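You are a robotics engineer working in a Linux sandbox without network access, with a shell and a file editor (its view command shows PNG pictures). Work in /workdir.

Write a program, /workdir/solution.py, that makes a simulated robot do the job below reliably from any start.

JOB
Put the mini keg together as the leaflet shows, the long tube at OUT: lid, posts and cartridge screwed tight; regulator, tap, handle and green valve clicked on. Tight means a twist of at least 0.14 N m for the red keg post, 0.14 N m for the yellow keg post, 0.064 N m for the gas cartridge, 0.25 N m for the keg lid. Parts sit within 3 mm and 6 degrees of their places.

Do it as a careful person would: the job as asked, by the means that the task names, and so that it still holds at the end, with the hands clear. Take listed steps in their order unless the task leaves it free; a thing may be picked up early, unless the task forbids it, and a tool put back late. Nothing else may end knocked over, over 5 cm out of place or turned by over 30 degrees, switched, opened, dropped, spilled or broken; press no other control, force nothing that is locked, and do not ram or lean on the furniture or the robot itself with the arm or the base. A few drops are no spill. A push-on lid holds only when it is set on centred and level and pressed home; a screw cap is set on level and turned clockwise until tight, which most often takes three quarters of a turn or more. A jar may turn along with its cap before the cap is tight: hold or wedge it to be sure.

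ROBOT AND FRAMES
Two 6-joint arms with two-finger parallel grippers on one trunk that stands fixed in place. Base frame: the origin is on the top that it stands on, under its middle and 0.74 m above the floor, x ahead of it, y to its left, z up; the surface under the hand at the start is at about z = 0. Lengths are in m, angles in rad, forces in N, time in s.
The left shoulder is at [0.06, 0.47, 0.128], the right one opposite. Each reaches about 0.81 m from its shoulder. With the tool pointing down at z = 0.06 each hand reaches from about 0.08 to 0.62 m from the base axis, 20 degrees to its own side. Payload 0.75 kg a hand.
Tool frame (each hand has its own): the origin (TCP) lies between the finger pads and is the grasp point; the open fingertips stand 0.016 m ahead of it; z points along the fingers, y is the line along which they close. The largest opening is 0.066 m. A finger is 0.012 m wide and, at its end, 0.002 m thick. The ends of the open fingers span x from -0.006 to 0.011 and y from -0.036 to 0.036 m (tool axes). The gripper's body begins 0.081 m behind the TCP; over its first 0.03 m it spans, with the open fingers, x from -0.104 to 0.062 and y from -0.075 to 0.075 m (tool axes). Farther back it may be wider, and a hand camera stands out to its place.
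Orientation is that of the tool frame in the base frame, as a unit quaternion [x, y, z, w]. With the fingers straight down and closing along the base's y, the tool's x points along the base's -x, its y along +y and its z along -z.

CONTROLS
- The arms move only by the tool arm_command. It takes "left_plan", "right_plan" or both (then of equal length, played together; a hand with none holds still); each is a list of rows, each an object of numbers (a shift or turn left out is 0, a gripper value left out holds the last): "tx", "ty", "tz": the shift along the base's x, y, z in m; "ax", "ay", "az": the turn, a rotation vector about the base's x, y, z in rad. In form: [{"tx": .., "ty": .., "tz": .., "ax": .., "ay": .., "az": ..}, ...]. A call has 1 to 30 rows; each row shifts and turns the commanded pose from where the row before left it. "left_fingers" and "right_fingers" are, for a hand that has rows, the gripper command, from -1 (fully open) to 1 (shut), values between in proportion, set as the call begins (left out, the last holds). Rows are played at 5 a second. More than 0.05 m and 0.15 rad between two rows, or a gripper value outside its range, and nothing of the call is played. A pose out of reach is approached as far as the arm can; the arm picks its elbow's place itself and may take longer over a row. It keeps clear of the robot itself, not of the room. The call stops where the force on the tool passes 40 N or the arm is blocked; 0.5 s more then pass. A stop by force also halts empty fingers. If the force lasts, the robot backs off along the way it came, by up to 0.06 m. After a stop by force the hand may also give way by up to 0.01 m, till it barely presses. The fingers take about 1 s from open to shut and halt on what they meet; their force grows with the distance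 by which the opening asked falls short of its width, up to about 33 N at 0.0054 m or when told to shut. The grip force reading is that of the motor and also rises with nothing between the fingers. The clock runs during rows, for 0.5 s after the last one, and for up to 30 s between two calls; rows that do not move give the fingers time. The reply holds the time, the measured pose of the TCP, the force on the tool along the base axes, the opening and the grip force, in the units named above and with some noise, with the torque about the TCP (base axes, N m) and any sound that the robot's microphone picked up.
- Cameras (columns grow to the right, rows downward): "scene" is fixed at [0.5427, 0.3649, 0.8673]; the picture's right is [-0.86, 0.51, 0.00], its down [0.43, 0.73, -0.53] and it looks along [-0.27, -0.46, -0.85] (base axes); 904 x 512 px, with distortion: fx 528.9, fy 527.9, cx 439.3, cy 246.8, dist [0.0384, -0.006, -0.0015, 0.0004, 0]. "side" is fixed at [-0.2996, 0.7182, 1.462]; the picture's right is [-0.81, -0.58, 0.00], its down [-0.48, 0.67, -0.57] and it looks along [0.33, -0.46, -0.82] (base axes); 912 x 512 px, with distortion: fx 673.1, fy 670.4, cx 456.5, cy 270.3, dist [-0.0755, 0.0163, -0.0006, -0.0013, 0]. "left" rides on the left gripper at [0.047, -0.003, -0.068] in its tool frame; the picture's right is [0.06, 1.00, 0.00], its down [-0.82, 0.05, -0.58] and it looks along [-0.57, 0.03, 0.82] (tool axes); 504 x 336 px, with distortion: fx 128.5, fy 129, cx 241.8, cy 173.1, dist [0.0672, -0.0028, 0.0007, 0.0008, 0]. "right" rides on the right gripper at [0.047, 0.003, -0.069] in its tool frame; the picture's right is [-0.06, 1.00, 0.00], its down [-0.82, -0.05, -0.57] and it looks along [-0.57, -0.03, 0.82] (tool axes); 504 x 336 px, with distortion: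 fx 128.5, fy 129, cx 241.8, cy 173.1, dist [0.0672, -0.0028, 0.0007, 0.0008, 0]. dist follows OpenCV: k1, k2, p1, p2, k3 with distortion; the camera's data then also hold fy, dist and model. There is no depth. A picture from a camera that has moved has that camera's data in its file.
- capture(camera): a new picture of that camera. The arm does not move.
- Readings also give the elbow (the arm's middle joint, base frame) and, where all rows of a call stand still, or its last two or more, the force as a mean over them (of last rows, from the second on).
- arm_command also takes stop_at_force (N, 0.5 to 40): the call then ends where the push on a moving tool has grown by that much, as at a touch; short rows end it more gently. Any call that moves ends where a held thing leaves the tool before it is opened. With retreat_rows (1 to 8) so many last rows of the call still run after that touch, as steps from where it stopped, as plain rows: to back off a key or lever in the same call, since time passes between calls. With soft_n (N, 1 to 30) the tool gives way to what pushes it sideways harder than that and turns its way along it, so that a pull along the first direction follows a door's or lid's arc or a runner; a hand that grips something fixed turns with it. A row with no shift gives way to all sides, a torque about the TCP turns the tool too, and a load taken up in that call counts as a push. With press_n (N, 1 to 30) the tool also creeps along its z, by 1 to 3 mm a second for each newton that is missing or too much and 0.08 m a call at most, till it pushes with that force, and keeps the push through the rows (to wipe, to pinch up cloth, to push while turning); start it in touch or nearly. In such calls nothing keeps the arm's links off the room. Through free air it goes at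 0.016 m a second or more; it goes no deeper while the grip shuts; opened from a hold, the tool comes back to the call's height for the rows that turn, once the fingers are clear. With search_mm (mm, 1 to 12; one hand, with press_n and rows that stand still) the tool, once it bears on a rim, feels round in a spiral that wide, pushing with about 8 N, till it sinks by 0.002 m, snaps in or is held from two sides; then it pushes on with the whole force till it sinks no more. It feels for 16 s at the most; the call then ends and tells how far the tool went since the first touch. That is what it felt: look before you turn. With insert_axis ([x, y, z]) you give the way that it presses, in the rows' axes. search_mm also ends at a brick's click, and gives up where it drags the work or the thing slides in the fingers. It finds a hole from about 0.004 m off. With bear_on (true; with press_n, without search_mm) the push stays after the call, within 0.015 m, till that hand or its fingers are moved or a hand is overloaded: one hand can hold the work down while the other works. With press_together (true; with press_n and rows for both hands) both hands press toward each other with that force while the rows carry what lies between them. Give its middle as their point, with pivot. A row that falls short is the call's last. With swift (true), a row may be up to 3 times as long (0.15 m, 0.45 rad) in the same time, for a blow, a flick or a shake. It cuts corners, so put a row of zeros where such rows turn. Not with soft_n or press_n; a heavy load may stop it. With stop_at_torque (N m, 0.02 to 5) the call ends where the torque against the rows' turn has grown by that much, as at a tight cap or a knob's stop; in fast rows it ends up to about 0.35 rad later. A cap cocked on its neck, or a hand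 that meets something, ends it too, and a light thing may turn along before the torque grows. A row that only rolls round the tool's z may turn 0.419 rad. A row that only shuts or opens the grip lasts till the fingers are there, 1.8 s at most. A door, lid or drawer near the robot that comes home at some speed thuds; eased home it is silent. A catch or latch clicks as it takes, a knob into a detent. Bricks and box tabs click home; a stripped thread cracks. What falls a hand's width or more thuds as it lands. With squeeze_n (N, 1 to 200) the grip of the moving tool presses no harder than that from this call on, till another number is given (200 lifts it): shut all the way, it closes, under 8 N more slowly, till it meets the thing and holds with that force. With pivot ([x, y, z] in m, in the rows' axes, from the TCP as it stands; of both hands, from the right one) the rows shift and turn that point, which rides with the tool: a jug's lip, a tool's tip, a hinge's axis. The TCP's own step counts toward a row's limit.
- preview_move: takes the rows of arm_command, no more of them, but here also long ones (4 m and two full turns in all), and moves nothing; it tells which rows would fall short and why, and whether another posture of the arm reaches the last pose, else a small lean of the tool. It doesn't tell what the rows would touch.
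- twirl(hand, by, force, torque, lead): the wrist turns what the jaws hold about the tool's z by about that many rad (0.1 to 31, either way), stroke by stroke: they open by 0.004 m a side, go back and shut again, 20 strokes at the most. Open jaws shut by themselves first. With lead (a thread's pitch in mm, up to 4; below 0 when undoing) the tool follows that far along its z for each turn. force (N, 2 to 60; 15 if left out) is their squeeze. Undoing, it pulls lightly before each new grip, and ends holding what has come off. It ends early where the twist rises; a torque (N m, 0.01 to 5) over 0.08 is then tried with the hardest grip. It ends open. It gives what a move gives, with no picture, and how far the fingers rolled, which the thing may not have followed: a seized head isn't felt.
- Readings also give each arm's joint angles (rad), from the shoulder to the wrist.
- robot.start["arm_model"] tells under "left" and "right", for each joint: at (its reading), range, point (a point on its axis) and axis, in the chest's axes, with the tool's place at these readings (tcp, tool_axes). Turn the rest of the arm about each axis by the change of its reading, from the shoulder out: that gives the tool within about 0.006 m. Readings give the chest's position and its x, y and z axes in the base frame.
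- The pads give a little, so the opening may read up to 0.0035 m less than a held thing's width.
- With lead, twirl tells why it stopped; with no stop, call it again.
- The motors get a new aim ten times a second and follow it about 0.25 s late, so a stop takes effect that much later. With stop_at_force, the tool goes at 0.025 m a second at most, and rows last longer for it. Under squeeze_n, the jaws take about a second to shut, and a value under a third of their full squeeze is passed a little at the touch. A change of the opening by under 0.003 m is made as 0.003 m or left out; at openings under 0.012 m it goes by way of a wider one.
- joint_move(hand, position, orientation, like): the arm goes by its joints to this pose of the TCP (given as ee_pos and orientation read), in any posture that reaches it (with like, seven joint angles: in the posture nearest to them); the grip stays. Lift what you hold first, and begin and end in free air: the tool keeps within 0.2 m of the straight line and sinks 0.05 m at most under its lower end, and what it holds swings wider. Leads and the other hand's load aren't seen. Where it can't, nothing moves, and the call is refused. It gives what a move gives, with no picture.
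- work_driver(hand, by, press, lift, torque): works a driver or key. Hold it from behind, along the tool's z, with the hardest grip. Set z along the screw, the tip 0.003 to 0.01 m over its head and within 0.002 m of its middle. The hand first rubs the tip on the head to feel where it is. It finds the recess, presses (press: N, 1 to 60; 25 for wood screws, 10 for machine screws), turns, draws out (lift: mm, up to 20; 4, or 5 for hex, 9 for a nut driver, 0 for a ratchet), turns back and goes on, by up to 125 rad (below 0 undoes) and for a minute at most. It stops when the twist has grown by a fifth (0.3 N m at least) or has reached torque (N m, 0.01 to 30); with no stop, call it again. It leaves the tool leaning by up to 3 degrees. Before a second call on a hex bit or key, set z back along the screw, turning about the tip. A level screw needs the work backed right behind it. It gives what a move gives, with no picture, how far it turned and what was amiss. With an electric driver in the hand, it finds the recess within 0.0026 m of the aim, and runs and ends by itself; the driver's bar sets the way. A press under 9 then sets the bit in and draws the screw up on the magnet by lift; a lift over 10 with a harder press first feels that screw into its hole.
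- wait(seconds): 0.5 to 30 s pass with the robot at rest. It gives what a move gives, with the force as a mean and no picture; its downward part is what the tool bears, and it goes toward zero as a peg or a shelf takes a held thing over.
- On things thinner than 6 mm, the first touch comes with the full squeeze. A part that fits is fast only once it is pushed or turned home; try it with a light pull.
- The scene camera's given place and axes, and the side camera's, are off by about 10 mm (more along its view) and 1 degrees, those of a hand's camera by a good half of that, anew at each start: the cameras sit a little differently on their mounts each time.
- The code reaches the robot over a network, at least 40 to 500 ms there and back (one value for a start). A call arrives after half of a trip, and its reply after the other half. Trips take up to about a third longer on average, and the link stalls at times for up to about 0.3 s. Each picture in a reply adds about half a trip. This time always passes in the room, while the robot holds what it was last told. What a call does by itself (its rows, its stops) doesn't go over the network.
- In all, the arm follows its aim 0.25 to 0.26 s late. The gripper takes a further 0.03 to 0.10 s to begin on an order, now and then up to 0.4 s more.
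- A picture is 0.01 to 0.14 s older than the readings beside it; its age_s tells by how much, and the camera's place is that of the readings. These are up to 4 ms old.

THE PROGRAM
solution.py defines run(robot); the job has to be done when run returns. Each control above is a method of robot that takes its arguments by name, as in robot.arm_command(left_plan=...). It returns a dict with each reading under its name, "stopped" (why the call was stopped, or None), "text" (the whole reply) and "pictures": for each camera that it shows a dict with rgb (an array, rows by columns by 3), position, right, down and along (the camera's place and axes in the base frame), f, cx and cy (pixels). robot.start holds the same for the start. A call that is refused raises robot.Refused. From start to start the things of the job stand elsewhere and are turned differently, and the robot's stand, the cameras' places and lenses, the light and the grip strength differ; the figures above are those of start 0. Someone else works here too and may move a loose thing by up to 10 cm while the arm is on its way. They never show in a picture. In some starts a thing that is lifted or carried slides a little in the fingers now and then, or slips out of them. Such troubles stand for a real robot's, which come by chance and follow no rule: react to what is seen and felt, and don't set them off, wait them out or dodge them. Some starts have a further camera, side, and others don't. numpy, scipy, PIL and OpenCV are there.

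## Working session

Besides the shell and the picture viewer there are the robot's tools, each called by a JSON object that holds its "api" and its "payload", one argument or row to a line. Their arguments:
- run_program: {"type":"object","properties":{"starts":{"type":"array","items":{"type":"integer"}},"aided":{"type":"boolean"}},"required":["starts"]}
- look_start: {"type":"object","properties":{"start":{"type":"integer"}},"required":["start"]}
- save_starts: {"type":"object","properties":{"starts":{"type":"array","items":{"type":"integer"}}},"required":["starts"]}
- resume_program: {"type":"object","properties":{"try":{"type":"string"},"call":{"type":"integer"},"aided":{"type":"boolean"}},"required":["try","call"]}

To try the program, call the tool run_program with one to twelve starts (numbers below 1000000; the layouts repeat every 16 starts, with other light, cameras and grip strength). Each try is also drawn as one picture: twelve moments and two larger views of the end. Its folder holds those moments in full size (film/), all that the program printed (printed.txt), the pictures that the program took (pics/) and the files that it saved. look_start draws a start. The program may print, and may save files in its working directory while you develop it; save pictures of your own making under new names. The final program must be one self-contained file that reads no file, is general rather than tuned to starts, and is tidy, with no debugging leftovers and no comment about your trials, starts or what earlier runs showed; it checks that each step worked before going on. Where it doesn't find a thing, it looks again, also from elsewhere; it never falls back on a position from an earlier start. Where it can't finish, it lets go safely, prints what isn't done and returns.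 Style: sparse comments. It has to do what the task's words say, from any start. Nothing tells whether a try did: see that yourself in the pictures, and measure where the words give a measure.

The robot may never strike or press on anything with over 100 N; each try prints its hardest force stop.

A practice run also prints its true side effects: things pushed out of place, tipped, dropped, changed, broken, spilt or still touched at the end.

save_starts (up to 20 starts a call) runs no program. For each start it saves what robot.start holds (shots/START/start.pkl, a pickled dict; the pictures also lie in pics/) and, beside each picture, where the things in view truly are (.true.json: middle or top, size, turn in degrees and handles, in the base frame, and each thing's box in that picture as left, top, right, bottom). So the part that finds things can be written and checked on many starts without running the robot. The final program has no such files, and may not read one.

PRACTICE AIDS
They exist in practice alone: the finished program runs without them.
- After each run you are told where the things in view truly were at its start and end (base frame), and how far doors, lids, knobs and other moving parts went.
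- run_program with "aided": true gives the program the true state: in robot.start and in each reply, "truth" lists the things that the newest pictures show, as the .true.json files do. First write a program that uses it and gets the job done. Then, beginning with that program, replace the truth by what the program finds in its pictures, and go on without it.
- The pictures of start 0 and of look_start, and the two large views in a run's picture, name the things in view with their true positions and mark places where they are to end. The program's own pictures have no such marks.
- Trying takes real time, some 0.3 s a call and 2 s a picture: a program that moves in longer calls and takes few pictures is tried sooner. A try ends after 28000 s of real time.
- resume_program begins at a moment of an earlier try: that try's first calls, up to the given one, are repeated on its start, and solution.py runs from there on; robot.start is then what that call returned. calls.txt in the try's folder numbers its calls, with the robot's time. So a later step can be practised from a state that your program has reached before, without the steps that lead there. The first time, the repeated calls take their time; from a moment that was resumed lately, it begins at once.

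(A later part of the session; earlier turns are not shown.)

```bash
cd /workdir; cat src/40_arm.py src/30_kinds.py
```

```text
# ---------------------------------------------------------------- moving

SAG = np.array([0., -2.2, -2., 0., 0., 0.]) * 1e-3
FRICTION = np.array([2., 1.3, 1.4, 2., 2., 2.]) * 1e-3
STIFFNESS = np.array([100., 250., 240., 75., 130., 40.])
FINE_SHARE = np.array([2., 1.5, 2.5, 12., 12., 12.]) * 1e-3
FINE_GAIN = np.array([1., 2., 1.2, 0.9, 0.9, 0.9])
ROW_SHIFT, ROW_TURN = 0.048, 0.145
JOINT_COST = np.array([2.5, 2.5, 2., 1., 1.2, 0.8])


def usable(q, spare=0.):
    with np.errstate(invalid='ignore'):
        inside = ((q > JOINT_LOW + spare) & (q < JOINT_HIGH - spare)).all(-1)
        return inside & (q[..., 4] < 1.94 + 0.11 * np.cos(q[..., 5]) - spare)


def effort(a, b):
    return norm((a - b) * JOINT_COST)


class Arm:
    def __init__(self, world, side):
        self.world, self.side = world, side
        start = world.reading
        model = start['arm_model'][side]
        axes = np.array(model['axis'])
        self.signs = np.array([1, 1, 1, -1, 1, -1]) if axes[0, 2] < 0 else np.ones(6)
        self.signs[0] = np.sign(axes[0, 2])
        self.shoulder = np.round(np.add(model['point'][1], start['chest position']), 3)
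        self.facing = -np.sign(self.shoulder[1]) * 0.7
        self.aim = self.nominal(self.angles(model['at']))
        self.told_mount = inverse(self.aim) @ Picture(start['pictures'][side]).pose
        self.seen_mount = self.told_mount
        self.errors = np.zeros(17)
        self.trim = np.zeros((2, 6))
        self.aim_known = False
        self.load = self.grip = self.plan = None

    def read(self, name):
        return np.array(self.world.reading[f'{self.side}_{name}'])

    def angles(self, reading):
        return np.delete(reading, 2) * self.signs

    @property
    def q(self):
        """The joint angles, sharpened by the finer reading of the tool's position."""
        q = self.angles(self.read('joint angles'))
        J = jacobian(q)[:3]
        miss = self.read('ee_pos') - self.nominal(q)[:3, 3]
        return q + J.T @ np.linalg.solve(J @ J.T + 0.02 * np.eye(3), miss)

    @property
    def opening(self):
        return float(self.read('opening'))

    @property
    def pose(self):
        return self.tool(self.q)

    def nominal(self, q):
        return frame(p=self.shoulder) @ chain(q)[0]

    # errors: joint offsets (6), give under the arm's weight (2), base shift (3), camera mount (6)

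    def bent(self, q, errors):
        give = np.zeros(np.shape(q))
        give[..., 1:3] = weight_moments(q) * errors[6:8]
        return errors[:6] + give

    def tool(self, q, errors=None):
        errors = self.errors if errors is None else errors
        return frame(p=self.shoulder + errors[8:11]) @ chain(q + self.bent(q, errors))[0]

    def mount(self, errors=None):
        return nudged(self.seen_mount, (self.errors if errors is None else errors)[11:], TIP)

    def solve(self, T):
        true = unchain(frame(p=-self.shoulder - self.errors[8:11]) @ T)
        return true - self.bent(true - self.errors[:6], self.errors)

    def reaches(self, q, spare=0.):
        return usable(q - self.facing * np.eye(6)[0], spare)

    def look(self):
        data = self.world.call('capture', camera=self.side)['pictures'][self.side]
        picture = Picture(data)
        picture.arm, picture.q, picture.opening = self, self.q, self.opening
        self.place_camera(picture)
        mask_fingers(picture, picture.tool, picture.opening)
        return picture

    def place_camera(self, picture):
        picture.tool = self.tool(picture.q)
        picture.pose = picture.tool @ self.mount()

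    def lead(self, q, sense):
        """How far the motors' aim has to run ahead of joints that move this way."""
        loads = np.r_[1, weight_moments(q), 1, 1, 1]
        trim = (self.trim[0] * (1 - sense) + self.trim[1] * (1 + sense)) / 2
        return (SAG + FRICTION * sense) * loads + np.eye(6)[1] * 2e-3 * sense + trim

    def send(self, aims, opening=None, **options):
        """Plays tool frames as rows. Returns whether they ended at a stop that was asked for."""
        rows = []
        for T in aims:
            step = difference(self.aim, T, self.aim[:3, 3])
            count = int(max(norm(step[:3]) / ROW_SHIFT, norm(step[3:]) / ROW_TURN)) + 1
            rows += [dict(zip(('tx', 'ty', 'tz', 'ax', 'ay', 'az'), (step / count).tolist()))] * count
            self.aim = T
        if opening is not None:
            options[f'{self.side}_fingers'] = float(np.clip(1 - 2 * opening / WIDE, -1, 1))
        for first in range(0, len(rows), 30):
            stopped = self.world.call('arm_command', **{f'{self.side}_plan': rows[first:first + 30]},
                                      **options)['stopped']
            if stopped:
                self.aim, self.aim_known = self.nominal(self.q), False
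                if 'torque grew' not in stopped and 'it sank' not in stopped:
                    raise Trouble(stopped)
                return True
        return False

    def follow(self, path, rest=1, learn=0., force=0., play=2e-3, **options):
        """Goes through joint angles, a row each, bearing down with a force.

        learn is the share of the final miss that later moves allow for."""
        behind, aims = self.q, []
        for q in path:
            behind = np.clip(behind, q - play, q + play)
            give = -force * jacobian(q, TIP)[2] / STIFFNESS if force else 0
            sense = np.clip((q - behind + give) / play, -1, 1)
            aims.append(q + give + self.lead(q, sense))
        stopped = self.send(self.nominal(np.array(aims + aims[-1:] * rest)), **options)
        short = np.clip(path[-1] - self.q, -0.012, 0.012)
        self.trim += learn * short * np.array([(sense < -0.9) + 0.5 * (sense > 0.9),
                                               (sense > 0.9) + 0.5 * (sense < -0.9)])
        return stopped

    def line(self, start, goal, step=0.01, step_turn=0.08):
        """Tool frames along the straight way, without its start."""
        way = difference(start, goal, start[:3, 3])
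        count = int(max(norm(way[:3]) / step, norm(way[3:]) / step_turn)) + 1
        return np.array([nudged(start, way * (k + 1) / count, start[:3, 3]) for k in range(count)])

    def slide(self, goal, step=0.008, **options):
        path = self.solve(self.line(self.pose, goal, step))
        if not self.reaches(path, -0.1).all():
            raise Trouble('out of reach')
        return self.follow(np.vstack([path[:-1], (path[-2:].mean(0) + path[-1]) / 2, path[-1]]), **options)

    def within_reach(self, T):
        """The frame T, if need be with the hand tipped toward the shoulder about the fingertips."""
        tip = carry(T, TIP)
        axis = unit(np.cross(tip - self.shoulder, UP))
        tipped = [nudged(T, np.r_[0, 0, 0, axis * angle * DEG], tip) for angle in (0, 2, -2, 5, -5, 10, -10, 20)]
        return next((T for T in tipped if self.reaches(self.solve(T), -0.05)), T)

    def withdraw(self, distance):
        self.slide(self.within_reach(self.pose @ shift(z=-distance)), rest=2)

    def fix_aim(self):
        """Makes the pose that the robot holds known again. The hand has to be in free air."""
        q = self.q
        T = self.nominal(q + self.lead(q, 0))
        v = rotvec(T[:3, :3])
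        quaternion = np.r_[unit(v) * np.sin(norm(v) / 2), np.cos(norm(v) / 2)]
        try:
            self.world.call('joint_move', hand=self.side, position=T[:3, 3].tolist(),
                            orientation=quaternion.tolist(), like=self.read('joint angles').tolist())
        except Trouble:
            return
        self.aim, self.aim_known = T, True

    def travel(self, goal, rest=1, opening=None):
        """Goes to joint angles on a way that clears everything known, slowly where it is close."""
        if not self.aim_known and self.room(self.q) > 0.025:
            self.fix_aim()
        stops, path = self.route(self.q, goal, max(opening or 0, self.opening)), []
        for a, b in zip(stops, stops[1:]):
            q = np.linspace(a, b, int(effort(a, b) / 0.1) + 3)
            T = self.tool(q)
            steps = np.array([difference(A, B, A[:3, 3]) for A, B in zip(T, T[1:])])
            pace = np.clip(self.room(q[1:]) + 0.002, 0.01, 0.03 if self.load else 0.044)
            rows = np.r_[0, np.cumsum(np.maximum((norm(steps[:, :3]) + 0.06 * norm(steps[:, 3:])) / pace,
                                                 norm(steps[:, 3:]) / 0.135))]
            times = np.r_[np.linspace(0, rows[-1], int(rows[-1]) + 2)[1:-1], max(rows[-1] - 0.2, 0), rows[-1]]
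            path += list(a + (b - a) * np.interp(times, rows, np.linspace(0, 1, len(q)))[:, None])
        self.trim *= 0.5
        self.follow(path, rest, opening=opening)
        if rest and np.abs(self.q - goal).max() > 0.018:
            self.aim_known = False

    def route(self, start, goal, opening):
        """The shortest clear way over raised and random stops, checked lazily."""
        ends, dice = np.array([start, goal]), self.world.dice
        at_ends = self.room(ends, opening) - 2.5 * MM
        T = self.tool(ends)
        backed = [shift(z=up) @ T @ shift(z=-back) for up in (0, 0.03, 0.08, 0.15) for back in (0, 0.05)]
        nodes = self.solve(np.vstack(backed[1:]))
        for margin, count in ((0.025, 0), (0.025, 40), (0.02, 150), (0.012, 150), (0.005, 300)):

            def spare(q):
                need = np.minimum((at_ends + 1.6 * margin * effort(q[:, None], ends)).min(1), margin)
                return self.room(q, opening) - need

            def clear(a, b):
                return spare(np.linspace(a, b, int(effort(a, b) / 0.05) + 3)).min() >= 0

            if not count and clear(start, goal):
                return ends
            mixed = start + (goal - start) * np.clip(dice.uniform(-0.5, 1.5, (count, 1)), 0, 1)
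            noise = (dice.normal(size=(count, 6)) - np.eye(6)[1]) * dice.uniform(0.03, 0.45, (count, 1))
            tried = np.vstack([nodes, mixed + noise])
            tried = tried[self.reaches(tried)]
            stops = shortest_way(np.vstack([ends, tried[spare(tried) > 0]]), clear) if len(tried) else None
            if stops is not None:
                return stops
        raise Trouble('no clear way')

    def balls(self, q, opening=None):
        """Centres and radii of balls that cover the hand, the load and the links."""
        hand = hand_balls(self.opening if opening is None else opening)
        _, elbow, wrist = chain(q + self.bent(q, self.errors))
        links = [wrist + (elbow - wrist) * k / 6 for k in range(1, 7)] + [elbow * 0.8, elbow * 0.6]
        centres = [carry(self.tool(q), hand[:, :3]), np.stack(links, -2) + self.shoulder]
        return np.concatenate(centres, -2), np.r_[hand[:, 3], np.full(len(links), 0.04)]

    def room(self, q, opening=None, ignore=()):
        """The least distance from the arm, and from what it holds, to anything else."""
        centres, radii = self.balls(q, opening)
        if self.load:
            skin = carry(self.tool(q) @ self.grip, self.load.kind.skin)
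            centres, radii = np.concatenate([centres, skin], -2), np.r_[radii, np.zeros(skin.shape[-2])]
        return self.world.room(centres, radii, self, (self.load, *ignore))

    def settle(self, goal, point, within=0.5 * MM, height=1 * MM, tries=5):
        """Brings a point of the tool to where goal puts it, mostly with the light wrist joints."""
        weight = 2.5 / np.array([within, within, height, 0.02, 0.02, 0.04])
        for left in range(tries, -1, -1):
            miss = difference(self.pose, goal, carry(self.pose, point))
            if not left or norm(miss[:2]) < within and (np.abs(miss * weight) < 2.5).all():
                return miss
            J = jacobian(self.q, point) * weight[:, None]
            step = np.linalg.solve(J.T @ J + np.diag(1 / FINE_SHARE ** 2), J.T @ (weight * miss))
            aim = unchain(frame(p=-self.shoulder) @ self.aim)
            self.send([self.nominal(aim + step * FINE_GAIN)] * 2)

    def set_fingers(self, opening, squeeze=200.):
        self.send([self.aim], opening, squeeze_n=squeeze)

    def press(self, q, point, force):
        """Has a point of the tool, which is held up at q, press down with a force."""
        give = -force * jacobian(q, point)[2] / STIFFNESS
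        self.send([self.nominal(q + give + self.lead(q, np.clip(give / 0.002, -1, 1)))] * 3)

    def feel_in(self, force):
        """Feels round for a hole and presses into it. Where none is found, a stop ends the push."""
        if not self.send([self.aim] * 3, press_n=force, search_mm=3, insert_axis=[0, 0, -1]):
            self.send([shift(z=-0.01) @ self.aim], stop_at_force=2)

    def relax(self):
        self.follow([self.q])


def shortest_way(nodes, clear):
    """From nodes[0] to nodes[1] over links that pass clear()."""
    cost = effort(nodes[:, None], nodes) + 0.5
    checked = set()
    for _ in range(150):
        total, came = cost[0].copy(), np.zeros(len(nodes), int)
        for _ in range(4):
            via = total[:, None] + cost
            better = via.min(0) < total
            came, total = np.where(better, via.argmin(0), came), np.minimum(total, via.min(0))
        if not np.isfinite(total[1]):
            return None
        way = [1]
        while way[0]:
            way.insert(0, came[way[0]])
        for a, b in zip(way, way[1:]):
            if (a, b) not in checked and not clear(nodes[a], nodes[b]):
                cost[a, b] = cost[b, a] = np.inf
                break
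            checked.add((a, b))
        else:
            return nodes[way]
    return None


class World:
    """The robot and everything that it knows of."""

    def __init__(self, robot):
        self.robot, self.reading = robot, robot.start
        self.dice, self.snaps = np.random.default_rng(0), 0
        self.arms = [Arm(self, side) for side in ('right', 'left')]
        fixtures = [drum(50, 0, 60), drum(32, 0, 1000), box((690, -900, 0), (900, 900, 900)),
                    box((-300, -900, 0), (900, -640, 900))]
        for arm in self.arms:
            foot = frame(p=arm.shoulder * [1, 1, 0])
            fixtures += [drum(112, 0, 22, foot), drum(65, 0, 150, foot)]
        self.things = [obstacle('stand and walls', *fixtures)]

    def call(self, control, **arguments):
        try:
            reply = getattr(self.robot, control)(**arguments)
        except self.robot.Refused as refusal:
            raise Trouble(f'{control} was refused: {refusal}') from None
        if 'clock' in reply:
            self.reading = reply
        self.snaps += 'snap' in str(reply.get('heard'))
        if reply.get('heard'): note('HEARD', reply['heard'])
        return reply

    def other(self, arm):
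        return self.arms[arm is self.arms[0]]

    def room(self, centres, radii, arm, ignore=()):
        least = np.minimum(centres[..., 2] - radii, 0.1)
        flat = centres.reshape(-1, 3)
        low, high = flat.min(0), flat.max(0)
        for thing in self.things:
            for solid in thing.kind.solids if thing not in ignore else ():
                middle = carry(thing.pose, solid.place[:3, 3])
                if norm(middle - np.clip(middle, low, high)) < norm(solid.half) + 0.08:
                    least = np.minimum(least, solid.distance(centres, thing.pose) - radii)
        others, sizes = self.other(arm).balls(self.other(arm).q)
        for centre, size in zip(others[::4], sizes[::4]):
            if self.other(arm) not in ignore and norm(centre - np.clip(centre, low, high)) < 0.2:
                least = np.minimum(least, norm(centres - centre) - radii - size - 0.04)
        return least.min(-1)
# ---------------------------------------------------------------- the things of the job

class Solid:
    """A box, or a cylinder along its z, that the arms keep clear of."""

    def __init__(self, place, half, round=False, bore=-1.):
        self.place, self.half, self.round, self.bore = place, np.array(half), round, bore

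    def distance(self, points, T=np.eye(4)):
        P = np.abs(carry(inverse(T @ self.place), points))
        a, b, c = (P[..., k] - self.half[k] for k in range(3))
        if self.round:
            radius = np.hypot(P[..., 0], P[..., 1])
            a, b = radius - self.half[0], self.bore - radius
        outside = np.sqrt(sum(np.maximum(d, 0) ** 2 for d in (a, b, c)))
        return outside + np.minimum(np.maximum(np.maximum(a, b), c), 0)


def drum(radius, z0, z1, place=np.eye(4)):
    half = np.array([radius, radius, (z1 - z0) / 2]) * MM
    return Solid(place @ shift(z=(z0 + z1) / 2 * MM), half, round=True)


def box(low, high, place=np.eye(4)):
    low, high = np.array(low) * MM, np.array(high) * MM
    return Solid(place @ frame(p=(low + high) / 2), (high - low) / 2)


def rod(start, end, radius, colour, soft=()):
    length = norm(np.subtract(end, start))
    return Lathe([(0, 0), (radius, 0), (radius, length), (0, length)], colour,
                 frame(bend(UP, np.subtract(end, start)), np.array(start) * MM), soft)


def filling(body):
    """Cylinders that fill the outside of a turned body."""
    return [drum(max(a[0], b[0]), a[1], b[1], body.place)
            for a, b in zip(body.v / MM, body.v[1:] / MM) if b[1] > a[1]]


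class Kind:
    """The shape of a thing: bodies give its edges, solids its bulk."""

    def __init__(self, name, bodies, solids, middle=(0, 0, 0), rests=(np.eye(4),)):
        self.name, self.bodies, self.solids, self.rests = name, bodies, solids, rests
        self.middle, self.holes, self.holds = np.array(middle) * MM, np.zeros((0, 3)), ()


class Part(Kind):
    """A part, upright on z = 0 as it is to sit.

    lies: (tilt, roll in degrees, likelihood) of the ways it rests;
    grips: (height, width, the hand's shift along its y), in mm."""

    def __init__(self, name, bodies, lies, grips, squeeze=200.):
        self.squeeze, self.odds = squeeze, [odds for _, _, odds in lies]
        self.skin = np.vstack([body.corners() for body in bodies])
        self.height = self.skin[:, 2].max()
        self.grips = np.array(grips) * MM
        turns = [turn(Y, tilt * DEG) @ turn(Z, roll * DEG) for tilt, roll, _ in lies]
        axis_middle = UP * self.height / 2
        rests = [frame(R, -(R @ axis_middle) * [1, 1, 0] - UP * (self.skin @ R[2]).min()) for R in turns]
        super().__init__(name, bodies, sum(map(filling, bodies), []), axis_middle / MM, rests)
        step = np.sqrt(self.height * np.ptp(self.skin[:, 0])) / 4.5
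        self.coats = [(body.colour, *body.surface(step / (1 + (body.colour == 'steel'))))
                      for body in bodies]
        self.round = all(np.array_equal(body.place, np.eye(4)) for body in bodies)
        self.stands = self.height < 4 * norm(self.skin[self.skin[:, 2] < MM]).max()


class Thing:
    def __init__(self, kind, pose):
        self.kind, self.pose = kind, pose

    @property
    def middle(self):
        return carry(self.pose, self.kind.middle)

    def distance(self, points):
        return np.min([s.distance(points, self.pose) for s in self.kind.solids], axis=0)


def obstacle(name, *solids):
    return Thing(Kind(name, [], solids), np.eye(4))


def tube(name, length):
    profile = [(0, 0), (3.8, 0), (3.8, length - 2), (7, length - 2), (7, length), (3, length), (3, length - 1)]
    shaft, flange = Lathe(profile[:3], 'mirror', soft=(2,)), Lathe(profile[2:], 'steel', soft=(0, 4))
    return Part(name, [shaft, flange], [(0, 0, 1), (90 - 183 / length, 0, 0.8)], [(length - 1, 14, 0), (length - 17, 7.6, 0)])


def post(name, colour):
    profile = [(0, 13), (8.2, 13), (8.2, 0), (12.9, 0), (12.9, 14.2), (8.7, 14.2), (8.7, 32.8), (3, 32.8),
               (3, 20)]
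    return Part(name, [Lathe(profile, colour, soft=(1, 8))], [(90, 0, 1), (0, 0, 1), (180, 0, 0.8)],
                [(9, 25.8, 0), (25, 17.4, 0)])


def coupler(colour):
    return Lathe([(0, 17), (9.4, 17), (9.4, 0), (15, 0), (15, 17.5), (12.5, 17.5), (12.5, 31), (0, 31)],
                 colour, soft=(1,))


def block(name, x, y, z, holes, floor, holds):
    rims = [Lines(ring(r, 8, z) + [along, 0, 0]) for along, r in holes]
    kind = Kind(name, [Block(x, y, z), *rims], [box((-x / 2, -y / 2, 0), (x / 2, y / 2, z))], (0, 0, z))
    kind.holes, kind.holds = np.array([(along, 0, floor) for along, _ in holes]) * MM, holds
    return kind


DECK, PORT_X, PORT_TOP, NECK_TOP, LID_TOP = 114., 58., 124., 126., 132.
LABEL = np.array([47.5, -34., DECK])
PORT = [(7, DECK), (7, PORT_TOP), (4.7, PORT_TOP), (4.7, 90)]
KEG = Kind('keg', [
    Lathe([(0, 0), (87.6, 0), (87.6, 12), (86, 12), (86, 109.6), (82.2, DECK), (18.2, DECK),
           (18.2, NECK_TOP), (16.2, NECK_TOP), (16.2, 60)], soft=(2, 3, 9)),
    *(Lathe(PORT, place=shift(side * PORT_X * MM), soft=(3,)) for side in (-1, 1)),
    *(rectangle(*LABEL * [side, 1, 1], 12.2, 7) for side in (-1, 1))],
    [drum(88, 0, 14), drum(86, 0, DECK), drum(18, 0, NECK_TOP),
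     *(drum(7, 0, PORT_TOP, shift(side * PORT_X * MM)) for side in (-1, 1))], (0, 0, DECK))
KEG_BULK = Lathe([(0, 0), (90, 0), (90, DECK), (0, DECK)])

LEAN = frame(turn(Y, 30 * DEG))
LEAFLET = Kind('leaflet', [Lines(carry(LEAN, np.array(
    [(0, -210, 310), (0, -210, 0), (0, 210, 0), (0, 210, 310)])), closed=False)],
    [box((0, -212, 0), (120, 212, 315), LEAN)])

GASKET = Part('gasket', [Lathe([(20.2, 0), (27, 0), (27, 6), (20.2, 6), (20.2, 0)], 'orange', soft=(4,))],
              [(0, 0, 1)], [(4.5, 7.6, 23.2), (4.5, 7.6, -23.2)], 15.)
GASKET.solids[0].bore = 20.2 * MM
LID = Part('lid', [Lathe([(19.5, 0), (26.8, 0), (26.8, 14)], 'mirror', soft=(2,)),
                   Lathe([(26.8, 14), (5, 14), (5, 8)], 'steel', soft=(2,))],
           [(0, 0, 1)], [(9, 53.6, 0)])
VALVE = Part('green valve', [Lathe([(0, 0), (4.6, 0), (4.6, 6), (8.7, 6), (8.7, 20.8), (7.5, 22), (0, 22)],
                                   'green', soft=(4, 5))], [(90, 0, 1), (0, 0, 0.8), (180, 0, 0.8)], [(16, 17.4, 0)])
SHORT_TUBE, LONG_TUBE = tube('short tube', 36), tube('long tube', 106)
POPPET = Part('poppet', [Lathe([(0, 0), (2.7, 0), (2.7, 6), (5, 6), (5, 17)], 'mirror', soft=(2, 4)),
                         Lathe([(5, 17), (5, 19), (3, 22), (3, 25), (0, 25)], 'steel', soft=(0, 2))],
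              [(0, 0, 1), (90, 0, 0.8)], [(15, 10, 0)])
RED_POST, YELLOW_POST = post('red post', 'red'), post('yellow post', 'yellow')
REGULATOR = Part('regulator', [
    coupler('steel'), Lathe([(9.6, 31), (9.6, 40), (4.8, 40), (4.8, 32), (0, 32)], 'steel', soft=(3,)),
    rod((0, -12, 34), (0, -22, 34), 13.2, 'black')], [(98.5, -7, 1), (98.5, 187, 1), (0, 0, 0.9)], [(11, 30, 0), (26, 25, 0), (27, 34.5, -4.75), (27, 34.5, 4.75)])
TAP = Part('tap', [
    coupler('black'), rod((0, 0, 31), (0, 0, 41), 2.8, 'steel', (1,)),
    rod((0, -12, 24), (0, -35.5, 24), 2.7, 'steel', (1, 2)), rod((0, -35.5, 24), (0, -47, 11.5), 2.7, 'steel', (1,))],
    [(98, 14, 1), (98, 166, 1), (0, 0, 0.9)], [(11, 30, 0), (26, 25, 0)])
HANDLE = Part('handle', [Lathe([(0, 9), (4, 9), (4, 0), (9.6, 0), (9.6, 10), (12, 44), (9, 50), (0, 50)],
                               'brown', soft=(1,))], [(87, 0, 1), (0, 0, 0.9)], [(40, 23.6, 0)])
CARTRIDGE = Part('cartridge', [Lathe([(0, 0), (4, 0), (4, 8), (8.9, 18.3), (8.9, 56), (4.8, 64), (0, 64)],
                                     'gold', soft=(2, 3, 4))], [(90, 0, 1)], [(36, 17.8, 0), (50, 17.8, 0)])
BLOCKS = [block('tube block', 150, 60, 22, [(-54, 4.5), (-18, 4.5), (18, 3.2), (54, 3.2)], 4,
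                (SHORT_TUBE, LONG_TUBE)),
          block('cartridge block', 50, 50, 30, [(0, 9.5)], 4, (CARTRIDGE,)),
          block('valve block', 44, 44, 16, [(0, 5)], 10, (VALVE,))]
TUBE_BLOCK, CARTRIDGE_BLOCK, VALVE_BLOCK = BLOCKS
PARTS = [GASKET, LID, VALVE, SHORT_TUBE, LONG_TUBE, POPPET, POPPET, RED_POST, YELLOW_POST, REGULATOR, TAP,
         HANDLE, CARTRIDGE]
```

```bash
cd /workdir; cat src/65_scene.py src/80_handle.py
```

```text
# ---------------------------------------------------------------- keeping track of things

SURE, POSSIBLE = 0.4, 0.28
KEG_DOUBT = np.array([0.004, 0.004, 0.002, 0.01, 0.01, 0.03])


def note(*words):
    pass


def shown(name, picture, *fits):
    pass


class Scene:
    """Where the keg, the parts and everything around them are."""

    def __init__(self, world):
        self.world, self.seated = world, []
        self.keg, unknown = get_ready(world)
        pictures = survey(world, self.keg, world.arms, WORK_LOW, WORK_HIGH, 10)
        world.things.append(Thing(LEAFLET, find_leaflet(pictures, self.keg).pose))
        world.things.remove(unknown)
        ground = Ground(pictures, WORK_LOW, WORK_HIGH, keg=self.keg)
        parts = find_parts([kind for kind in PARTS if kind is not POPPET], ground, world.things)
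        for kind in BLOCKS:
            world.things += filter(None, [find_block(kind, ground, world.things, parts)])
        world.things += [part for part in parts if part.score > 0.45]
        world.things += find_parts(self.missing(), ground, world.things, 0.2)
        for part in sorted(self.loose(), key=lambda part: part.middle[1]):
            part = self.look_near(part.kind, part.middle, part)
            if part and part.score < SURE:
                world.things.remove(part)
        for kind in self.missing():
            self.search(kind, ground)

    def missing(self):
        kinds = list(PARTS)
        for part in self.loose() + self.seated:
            kinds.remove(part.kind)
        return kinds

    def loose(self, kind=None):
        return [thing for thing in self.world.things if isinstance(thing.kind, Part)
                and thing not in self.seated and kind in (None, thing.kind)]

    def near(self, point, without=(), reach=0.15):
        return [t for t in self.world.things if t not in without and t.distance(point) < reach]

    def keg_edges(self, picture, T):
        things, arm = [(KEG, T)] + [(part.kind, T @ part.seat) for part in self.seated], picture.arm
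        blockers = [(kind.bodies, pose) for kind, pose in things]
        blockers += [(arm.load.kind.bodies, picture.tool @ arm.grip)] if arm.load else []
        found = [edge_points(picture, kind.bodies, pose, blockers[:k] + blockers[k + 1:], 2.5 if k else 4)
                 for k, (kind, pose) in enumerate(things)]
        return np.vstack([P for P, _ in found]), np.vstack([t for _, t in found])

    def sight_keg(self, pictures, point=KEG.middle, reach=0.02):
        """The keg's pose as the pictures show it, best near a point of the keg."""
        T = self.keg.pose
        fits = [Fit(pictures, self.keg_edges, T, point, KEG_DOUBT, reaches)
                for reaches in ((3, 2, 1.5), (8, 5, 3, 2, 1.5))]
        fit = max(fits, key=lambda fit: fit.score)
        if fit.score < 0.45:
            moves = frame(p=grid(span(reach, 0.002), span(reach, 0.002), [0]))
            T = likeliest(pictures, functools.partial(rim_of_keg, spacing=6), T, moves)[0]
            for start in likeliest(pictures, self.keg_edges, T, T @ spin(span(45, 1) * DEG) @ inverse(T), 1):
                moved = Fit(pictures, self.keg_edges, start, point, KEG_DOUBT, (3, 2, 1.5))
                fit = moved if moved.score > fit.score + 0.03 else fit
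        note('keg', fit.score, fit.count, difference(self.keg.pose, fit.pose, fit.about) * 1e3)
        if fit.score < 0.22 or fit.count < 60:
            raise Trouble('the keg is not where it was')
        self.keg.pose = flat_pose(fit.pose)
        for part in self.seated:
            part.pose = self.keg.pose @ part.seat
        return fit.pose

    def find_keg(self, arm):
        """Looks down on the whole keg, which may have been moved."""
        park(self.world.other(arm))
        q, _ = viewpoints(arm, self.keg.middle, (0.18, 0.22), range(-45, 16, 15), 0.025)
        if len(q):
            arm.travel(q[np.argmin(effort(q, arm.q) + 2 * np.abs(q[:, 4] - 1.3))], rest=2)
        self.sight_keg([arm.look()], reach=0.11)

    def spot(self, kind, pictures, place, reach, without=None):
        """The best guess at a part round a place, on the table or on the keg."""
        known = [thing for thing in self.world.things if thing is not without]
        low, high = np.maximum(place[:2] - reach, WORK_LOW - 0.05), np.minimum(place[:2] + reach, WORK_HIGH + 0.05)
        found = find_parts([kind], Ground(pictures, low, high, keg=self.keg), known, POSSIBLE)
        if place[2] > DECK * MM:
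            middle = self.keg.middle[:2]
            for level, reach in ((DECK * MM, 0.085), (LID_TOP * MM, 0.03)):
                found += find_parts([kind], Ground(pictures, middle - reach, middle + reach, level), known, POSSIBLE)
        return max(found, key=lambda guess: guess.score, default=None)

    def look_near(self, kind, place, old=None):
        """Looks closely for a part at or near a place; what it finds replaces old."""
        for _ in range(3):
            pictures = close_views(self.world, place)
            guess = self.spot(kind, pictures, place, 0.04, old)
            if not guess or guess.score < SURE:
                guess = self.spot(kind, pictures, place, 0.14, old)
            if old:
                self.world.things.remove(old)
            if not guess:
                note('look', kind.name, place * 1e3, 'NOTHING')
                return None
            guess.score = refit(guess, pictures, blockers_of(self.near(guess.middle)))
            note('look', kind.name, place * 1e3, guess.score, guess.middle * 1e3, guess.pose[2, 2], guess)
            shown('look', pictures[-1], (kind, guess.pose))
            self.world.things.append(guess)
            if norm((guess.middle - place)[:2]) < 0.035:
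                break
            old, place = guess, guess.middle
        return guess

    def search(self, kind, ground=None):
        """Looks for a part all over the table, anew unless its pictures are given, and on the keg."""
        note('SEARCH', kind.name)
        things, places, seen = self.world.things, [], []
        if not ground:
            pictures = survey(self.world, self.keg, self.world.arms, WORK_LOW, WORK_HIGH, 10)
            ground, places = Ground(pictures, WORK_LOW, WORK_HIGH, keg=self.keg), [self.keg.middle + 0.01 * UP]
        for place in [guess.middle for guess in find_parts([kind] * 3, ground, things, 0.2)] + places:
            part = self.look_near(kind, place)
            if part and part.score > SURE:
                return part
            if part:
                things.remove(part)
                seen.append(part)
        if seen:
            things.append(max(seen, key=lambda part: part.score))
            return things[-1]
# ---------------------------------------------------------------- handling parts

HELD_DOUBT = np.array([1.1 * MM, 0.3 * MM, 1.1 * MM, 0.015, 0.02, 0.05])
SLID_DOUBT = np.array([4 * MM, 0.3 * MM, 4 * MM, 0.015, 0.15, 0.05])


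class Hands(Scene):
    """Takes parts up and sets them down."""

    def sight_load(self, picture):
        """Checks how the part lies in the fingers. A slide has to show clearly to be believed."""
        arm, tool = picture.arm, picture.tool
        kind, plan = arm.load.kind, arm.plan
        T, about = tool @ plan.grip, carry(plan.grip, plan.point)
        edges = edges_of(kind, blockers_of(self.near(T[:3, 3], [arm.load], 0.03)))
        axes = T[:3, :3] @ plan.axes
        fit = Fit([picture], edges, T, plan.point, HELD_DOUBT, (2.5, 2, 1.5), axes, (0.2 * MM, 0.002))
        x, z, tilt = grid(span(9, 1.5) * MM, span(9, 1.5) * MM, span(24, 3) * DEG).T
        moves = tool @ shift(x, 0, z) @ frame(turn(Y, tilt), about) @ frame(p=-about) @ inverse(tool)
        slid = max((Fit([picture], edges, T, plan.point, SLID_DOUBT, (2, 1.5, 1.5), axes, start=start)
                    for start in likeliest([picture], edges, T, moves)), key=lambda fit: fit.score)
        note('load', fit.score, difference(plan.grip, inverse(tool) @ fit.pose, about) * 1e3,
             'slid', slid.score, difference(plan.grip, inverse(tool) @ slid.pose, about) * 1e3, arm.opening * 1e3)
        if slid.score > fit.score + 0.12:
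            fit, plan.grip = slid, inverse(tool) @ slid.pose
        arm.grip = inverse(tool) @ fit.pose
        return fit

    def recheck(self, part, pictures):
        before = part.pose
        score = refit(part, pictures, blockers_of(self.near(part.middle, [part], 0.05)))
        note('fit', score, difference(before, part.pose, part.middle) * 1e3)
        shown('pick', pictures[-1], (part.kind, part.pose))
        if score < POSSIBLE:
            raise Trouble(f'the {part.kind.name} is not where it was')

    def close_in(self, part, plan):
        """Brings the open fingers round a part, looking at it on the way."""
        arm, pictures = plan.arm, []
        blockers = blockers_of(self.near(part.middle, [part], 0.05))

        def look():
            pictures.append(arm.look())
            self.recheck(part, pictures)
            return part.pose @ plan.tool

        goal = part.pose @ plan.tool
        aside = arm.solve(goal @ frame(p=ring(0.04, 8, -0.05)[2:7]))
        aside = aside[arm.reaches(aside, 0.02)]
        eyes = (arm.tool(aside) @ arm.mount())[:, :3, 3]
        free = [not hidden(eye, part.middle + ring(0.008, 4), blockers).any() for eye in eyes]
        aside = aside[free][arm.room(aside[free]) > 0.012] if any(free) else []
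        if len(aside):
            arm.travel(aside[effort(aside, arm.q).argmin()], 2, plan.opening)
            goal = look()
        arm.travel(arm.solve(arm.within_reach(goal @ shift(z=-BACK_OFF))), 2, plan.opening)
        arm.slide(look() @ shift(z=-0.01), rest=2)
        goal = look()
        arm.settle(goal @ shift(z=-0.01), TIP, 0.7 * MM, 2 * MM, 2)
        arm.slide(goal, rest=2)
        return arm.settle(goal, TIP, 0.7 * MM, 1 * MM, 2)

    def grip(self, part, plan, squeeze):
        arm = plan.arm
        arm.set_fingers(0, squeeze)
        note('shut', arm.opening * 1e3, plan.width * 1e3, arm.read('grasp_force'))
        if not -5.5 * MM < arm.opening - plan.width < 2.5 * MM:
            raise Trouble(f'the fingers missed the {part.kind.name}')
        grip = inverse(arm.pose) @ part.pose
        plan.grip = shift(y=-carry(grip, plan.point)[1]) @ grip
        plan.held, plan.origin = arm.opening, part.pose
        arm.load, arm.grip, arm.plan = part, plan.grip, plan

    def pick(self, part, plan):
        arm = plan.arm
        park(self.world.other(arm))
        rise = grounded(self.world, part)[1]
        note('close', self.close_in(part, plan) * 1e3)
        self.grip(part, plan, part.kind.squeeze)
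        arm.slide(arm.within_reach(shift(z=rise + 0.01) @ arm.pose), rest=2)
        picture = arm.look()
        shown('held', picture, (part.kind, self.sight_load(picture).pose))

    def let_go(self, arm):
        part = arm.load
        part.pose = arm.pose @ arm.grip
        arm.load = None
        arm.set_fingers(arm.plan.width + RELEASE)
        arm.withdraw(BACK_OFF)

    def put_down(self, arm, pose):
        arm.travel(arm.solve(arm.within_reach(shift(z=0.025) @ pose @ inverse(arm.grip))), 2)
        self.sight_load(arm.look())
        low = carry(pose, arm.load.kind.skin)[:, 2].min()
        arm.slide(arm.within_reach(shift(z=-low) @ pose @ inverse(arm.grip)), step=0.005, rest=2)
        self.let_go(arm)

    def set_aside(self, arm):
        part, plan = arm.load, arm.plan
        poses = np.array(table_poses(self.world, part, plan.origin))
        costs = access_cost(arm, poses @ inverse(arm.grip), np.full(len(poses), plan.width), PLAY,
                            [UP * 0.025], [part])
        self.put_down(arm, poses[costs.argmin()] if np.isfinite(costs.min()) else plan.origin)

    def free_hand(self, arm, rise=0.02):
        """After a mishap: notes whether the hand has lost its part, and backs it away from things."""
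        arm.relax()
        part = arm.load
        if part and arm.opening < 2.5 * MM:
            part.pose, arm.load = arm.pose @ arm.grip, None
            over_keg = norm((part.middle - self.keg.middle)[:2]) < 0.09 and part.middle[2] > DECK * MM / 2
            part.pose = shift(z=over_keg * DECK * MM + 0.01 - part.middle[2]) @ part.pose
        if arm.load:
            arm.slide(arm.within_reach(shift(z=rise) @ arm.pose), rest=2)
        elif arm.room(arm.q) < 0.02:
            arm.set_fingers(min(arm.opening + PLAY, WIDE))
            arm.withdraw(BACK_OFF)

    def choose(self, part, places, yaw_cost):
        """The best grasp that also serves at the seat; the part is moved first where that helps."""
        arms, kind = self.world.arms, part.kind
        for moves_left in (2, 1, 0):
            picks = {arm: pick_costs(arm, part) for arm in arms}
            plan = cheapest(best_transfer(arm, kind, picks[arm], places[arm], yaw_cost) for arm in arms)
            note('====', kind.name, plan.arm.side, 'cost', plan.cost, 'lean', plan.lean / DEG, 'depth', plan.depth * 1e3,
                 'at', plan.point * 1e3, 'yaw', plan.yaw / DEG)
            if plan.cost < 7 or not moves_left:
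                break
            cost, first, pose = way_round(self.world, part, picks, places, yaw_cost)
            if not cost + 2 < plan.cost:
                break
            note('relay', cost, first.cost, first.arm.side, first.lean / DEG, pose[:3, 3] * 1e3)
            self.pick(part, first)
            self.put_down(first.arm, pose)
        if not np.isfinite(plan.cost):
            raise Trouble(f'no way to take the {kind.name}')
        return plan
```

```bash
cd /workdir; cat src/70_plan.py
```

```text
# ---------------------------------------------------------------- choosing grasps

HEADINGS = np.arange(24) * 15 * DEG
LEANS = np.arange(-23, 25) * 7.5 * DEG
DEPTHS = np.array([13.5, 11., 8.]) * MM
PAD = np.array([(TIP[0] / MM + x, 0.2 + 0.097 * (16 - z), z) for z in np.arange(16, -30, -2.5)
                for x in np.linspace(min(-6, 0.36 * z - 10.3), max(6, 8.2 - 0.2 * z), 7)]) * MM
BACK_OFF, PLAY, RELEASE = 0.028, 0.014, 0.008


class Grasps:
    """All ways to hold a kind of part, by grip, heading, lean and depth.

    The last grip takes the part by its two ends, which only serves to move it on the table."""

    def __init__(self, kind):
        grips = np.vstack([kind.grips, [kind.height / 2, kind.height, 0]])
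        index = grid(*(np.arange(len(a)) for a in (grips, HEADINGS, LEANS, DEPTHS)))
        self.shape = tuple(index.max(0) + 1)
        height, self.width, aside = grips[index[:, 0]].T
        heading, self.lean, self.depth = HEADINGS[index[:, 1]], LEANS[index[:, 2]], DEPTHS[index[:, 3]]
        self.by_ends = index[:, 0] == len(kind.grips)
        self.point = np.stack([aside * np.sin(heading), -aside * np.cos(heading), height], 1)
        self.axes = turn(X, self.by_ends * np.pi / 2) @ turn(Z, heading)
        self.tool = (frame(self.axes, self.point) @ tool_frame(np.zeros(3), 0., self.lean)
                     @ shift(-TIP[0], 0, -self.depth))
        self.fits = ~self.by_ends | (np.abs(np.sin(heading)) < 0.01) & kind.round & (0.02 < kind.height < 0.056)
        part = Thing(kind, np.eye(4))
        for width in np.unique(self.width[self.fits]):
            own = self.fits & (self.width == width)
            tools = self.tool[own]
            gaps = part.distance(carry(tools, both_fingers(PAD, width))).reshape(len(tools), 2, -1).min(2)
            clear = (part.distance(carry(tools, BODY_BALLS[:, :3])) > BODY_BALLS[:, 3]).all(1)
            self.fits[own] = ((gaps > -0.3 * MM) & (gaps < 1.2 * MM)).all(1) & clear
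        self.cost = 0.5 * (self.depth - DEPTHS[-1]) / (DEPTHS[0] - DEPTHS[-1]) + self.by_ends


@functools.lru_cache(None)
def grasps_of(kind):
    return Grasps(kind)


def posture_cost(arm, q):
    """Grows near the ends of the joints' ranges, with the arm stretched and the forearm rolled."""
    q = q - arm.facing * np.eye(6)[0]
    return (3 * ramp(np.minimum(q - JOINT_LOW, JOINT_HIGH - q).min(-1), 0.25, 0) ** 2
            + 2 * ramp(q[..., 2], 1.1, 0.45) ** 2 + 0.3 * np.abs(q[..., 3]))


def access_cost(arm, tools, widths, play, ways, ignore):
    """How awkward it is to work at these frames, with the fingers from widths to play wider.

    The hand also has to shift by each of the ways."""
    q = arm.solve(np.array([tools] + [frame(p=way) @ tools for way in ways]))
    cost = np.where(arm.reaches(q).all(0), posture_cost(arm, q).max(0), np.inf)
    ignore = [*ignore, arm.world.other(arm)]
    tips = np.flatnonzero(norm(hand_balls(0)[:, :3] - TIP) < 0.02)
    for width in np.unique(widths):
        own = np.flatnonzero(np.isfinite(cost) & (widths == width))
        if len(own):
            centres, radii = arm.balls(q[:, own], min(width + play, WIDE))
            ends = np.concatenate([centres[:, :, tips], arm.balls(q[:1, own], width)[0][:, :, tips]])
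            near = arm.world.room(ends, radii[tips], arm, ignore).min(0)
            far = arm.world.room(np.delete(centres, tips, 2), np.delete(radii, tips), arm, ignore).min(0)
            cost[own] += np.where((near > -MM) & (far > MM),
                                  8 * ramp(near, 2.5 * MM, -MM) ** 2 + 6 * ramp(far, 14 * MM, 0) ** 2, np.inf)
    return cost


def grounded(world, part):
    """The part's pose with the error in its height taken out, and how far it must rise to be free."""
    low = carry(part.pose, part.kind.skin)[:, 2].min()
    for thing in world.things:
        for hole in carry(thing.pose, thing.kind.holes):
            if norm(hole - part.pose[:3, 3]) < 0.008:
                return shift(z=hole[2] - low) @ part.pose, thing.middle[2] - hole[2] + 0.012
    level = min((0, DECK * MM, LID_TOP * MM), key=lambda level: abs(level - low))
    return shift(z=(level - low) * (abs(level - low) < 0.01)) @ part.pose, 0.03 if level else 0.015


def pick_costs(arm, part):
    grasps = grasps_of(part.kind)
    pose, rise = grounded(arm.world, part)
    tools = pose @ grasps.tool
    cost = np.full(len(tools), np.inf)
    own = grasps.fits & (tools[:, 2, 2] < -0.15) & (np.abs(tools[:, 2, 1]) < 0.55)
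    ways = [-BACK_OFF * tools[own, :3, 2], UP * rise]
    cost[own] = (access_cost(arm, tools[own], grasps.width[own], PLAY, ways, [part])
                 + grasps.cost[own] + 4 * np.abs(tools[own, 2, 1]))
    return cost.reshape(grasps.shape)


def place_costs(arm, kind, seat, rise, ignore):
    """By the hand's heading at the seat. Leaning a little to the camera's side shows the seat best."""
    grasps = grasps_of(kind)
    own = ~grasps.by_ends & (np.abs(grasps.lean) < 91 * DEG)
    tools, cost = seat @ grasps.tool[own], np.full(len(own), np.inf)
    ways = [-BACK_OFF * tools[:, :3, 2], UP * rise]
    cost[own] = (access_cost(arm, tools, grasps.width[own], RELEASE, ways, ignore)
                 + 1.5 * (grasps.lean[own] - 0.2) ** 2)
    return cost.reshape(grasps.shape)


class Plan:
    """One of a kind's grasps, for an arm; yaw is how the part will be turned at its seat."""

    def __init__(self, arm, kind, index, cost, yaw=0.):
        grasps = grasps_of(kind)
        k = np.ravel_multi_index(index, grasps.shape)
        self.arm, self.cost, self.yaw = arm, cost, yaw
        self.tool, self.point, self.lean = grasps.tool[k], grasps.point[k], grasps.lean[k]
        self.width, self.axes, self.depth = grasps.width[k], grasps.axes[k], grasps.depth[k]
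        self.opening = min(self.width + PLAY, WIDE)


def cheapest(plans):
    return min(plans, key=lambda plan: plan.cost)


def best_grasp(arm, kind, costs):
    return Plan(arm, kind, np.unravel_index(costs.argmin(), costs.shape), costs.min())


def best_transfer(arm, kind, pick, place, yaw_cost):
    steps = np.arange(len(HEADINGS))
    total = pick[:, :, None] + place[:, None] + yaw_cost[steps - steps[:, None]][..., None, None]
    grip, taken, put, lean, depth = np.unravel_index(total.argmin(), total.shape)
    return Plan(arm, kind, (grip, taken, lean, depth), total.min(), HEADINGS[put - taken])


def free_spots(world, part, count=2):
    """For each arm, roomy places on the table that it reaches with ease."""
    xs, ys = np.arange(0.14, 0.5, 0.01), np.arange(-0.5, 0.24, 0.01)
    cells = grid(xs, ys, [0.01]).reshape(len(xs), -1, 3)
    room = np.min([thing.distance(cells) for thing in world.things if thing is not part], axis=0)
    spots = []
    for arm in world.arms:
        ease = np.minimum(room, 0.11) - 0.3 * np.abs(norm((cells - arm.shoulder)[..., :2]) - 0.38)
        spots += [cells[k] * [1, 1, 0] for k in peaks(ease, count, 8) if room[k] > 0.035]
    return spots


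def on_table(kind, T):
    """The pose T moved to stand on the table at the origin."""
    return shift(*-carry(T, kind.middle)[:2], -carry(T, kind.skin)[:, 2].min()) @ T


def table_poses(world, part, lying):
    """Free places to stand a part on, and to lay it in the way of one pose."""
    kind = part.kind
    rests = [np.eye(4)] if lying[2, 2] > 0.95 else [on_table(kind, lying), np.eye(4)][:1 + int(kind.stands)]
    return [frame(p=spot) @ spin(yaw) @ rest for spot in free_spots(world, part) for rest in rests
            for yaw in ([0] if kind.round and rest[2, 2] > 0.95 else HEADINGS[::3])]


def way_round(world, part, picks, places, yaw_cost):
    """Total cost, grasp and new pose for first moving a part to where it is better taken from."""
    start, kind, ways = part.pose, part.kind, [(np.inf, None, None)]
    for part.pose in table_poses(world, part, kind.rests[0] if start[2, 2] < -0.7 else start):
        again = {arm: pick_costs(arm, part) for arm in world.arms}
        first = cheapest(best_grasp(arm, kind, picks[arm] + again[arm]) for arm in again)
        second = cheapest(best_transfer(arm, kind, again[arm], places[arm], yaw_cost) for arm in again)
        ways.append((first.cost + min(second.cost, 40), first, part.pose))
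    part.pose = start
    return min(ways, key=lambda way: way[0])


def best_stroke(arm, part, height, width):
    """A grasp for screwing a part in, at the start of the longest arc that the hand can turn."""
    best = Plan(arm, part.kind, (0, 0, 0, 0), np.inf)
    best.width, best.opening, best.point = width, min(width + PLAY, WIDE), UP * height
    for lean in span(25, 5) * DEG:
        tools = tool_frame(best.point, HEADINGS, lean) @ shift(z=-DEPTHS[1])
        costs = np.tile(access_cost(arm, part.pose @ tools, np.full(len(tools), width), PLAY,
                                    [UP * 0.012, UP * -0.003], [part]), 2)
        for last, count in itertools.product(range(len(tools)), range(3, len(tools))):
            cost = costs[last:last + count].max() + 30 / count + 8 * abs(lean)
            if cost < best.cost:
                best.cost, best.lean, best.arc = cost, lean, HEADINGS[count - 1]
                best.tool = tools[(last + count - 1) % len(tools)]
    return best
```

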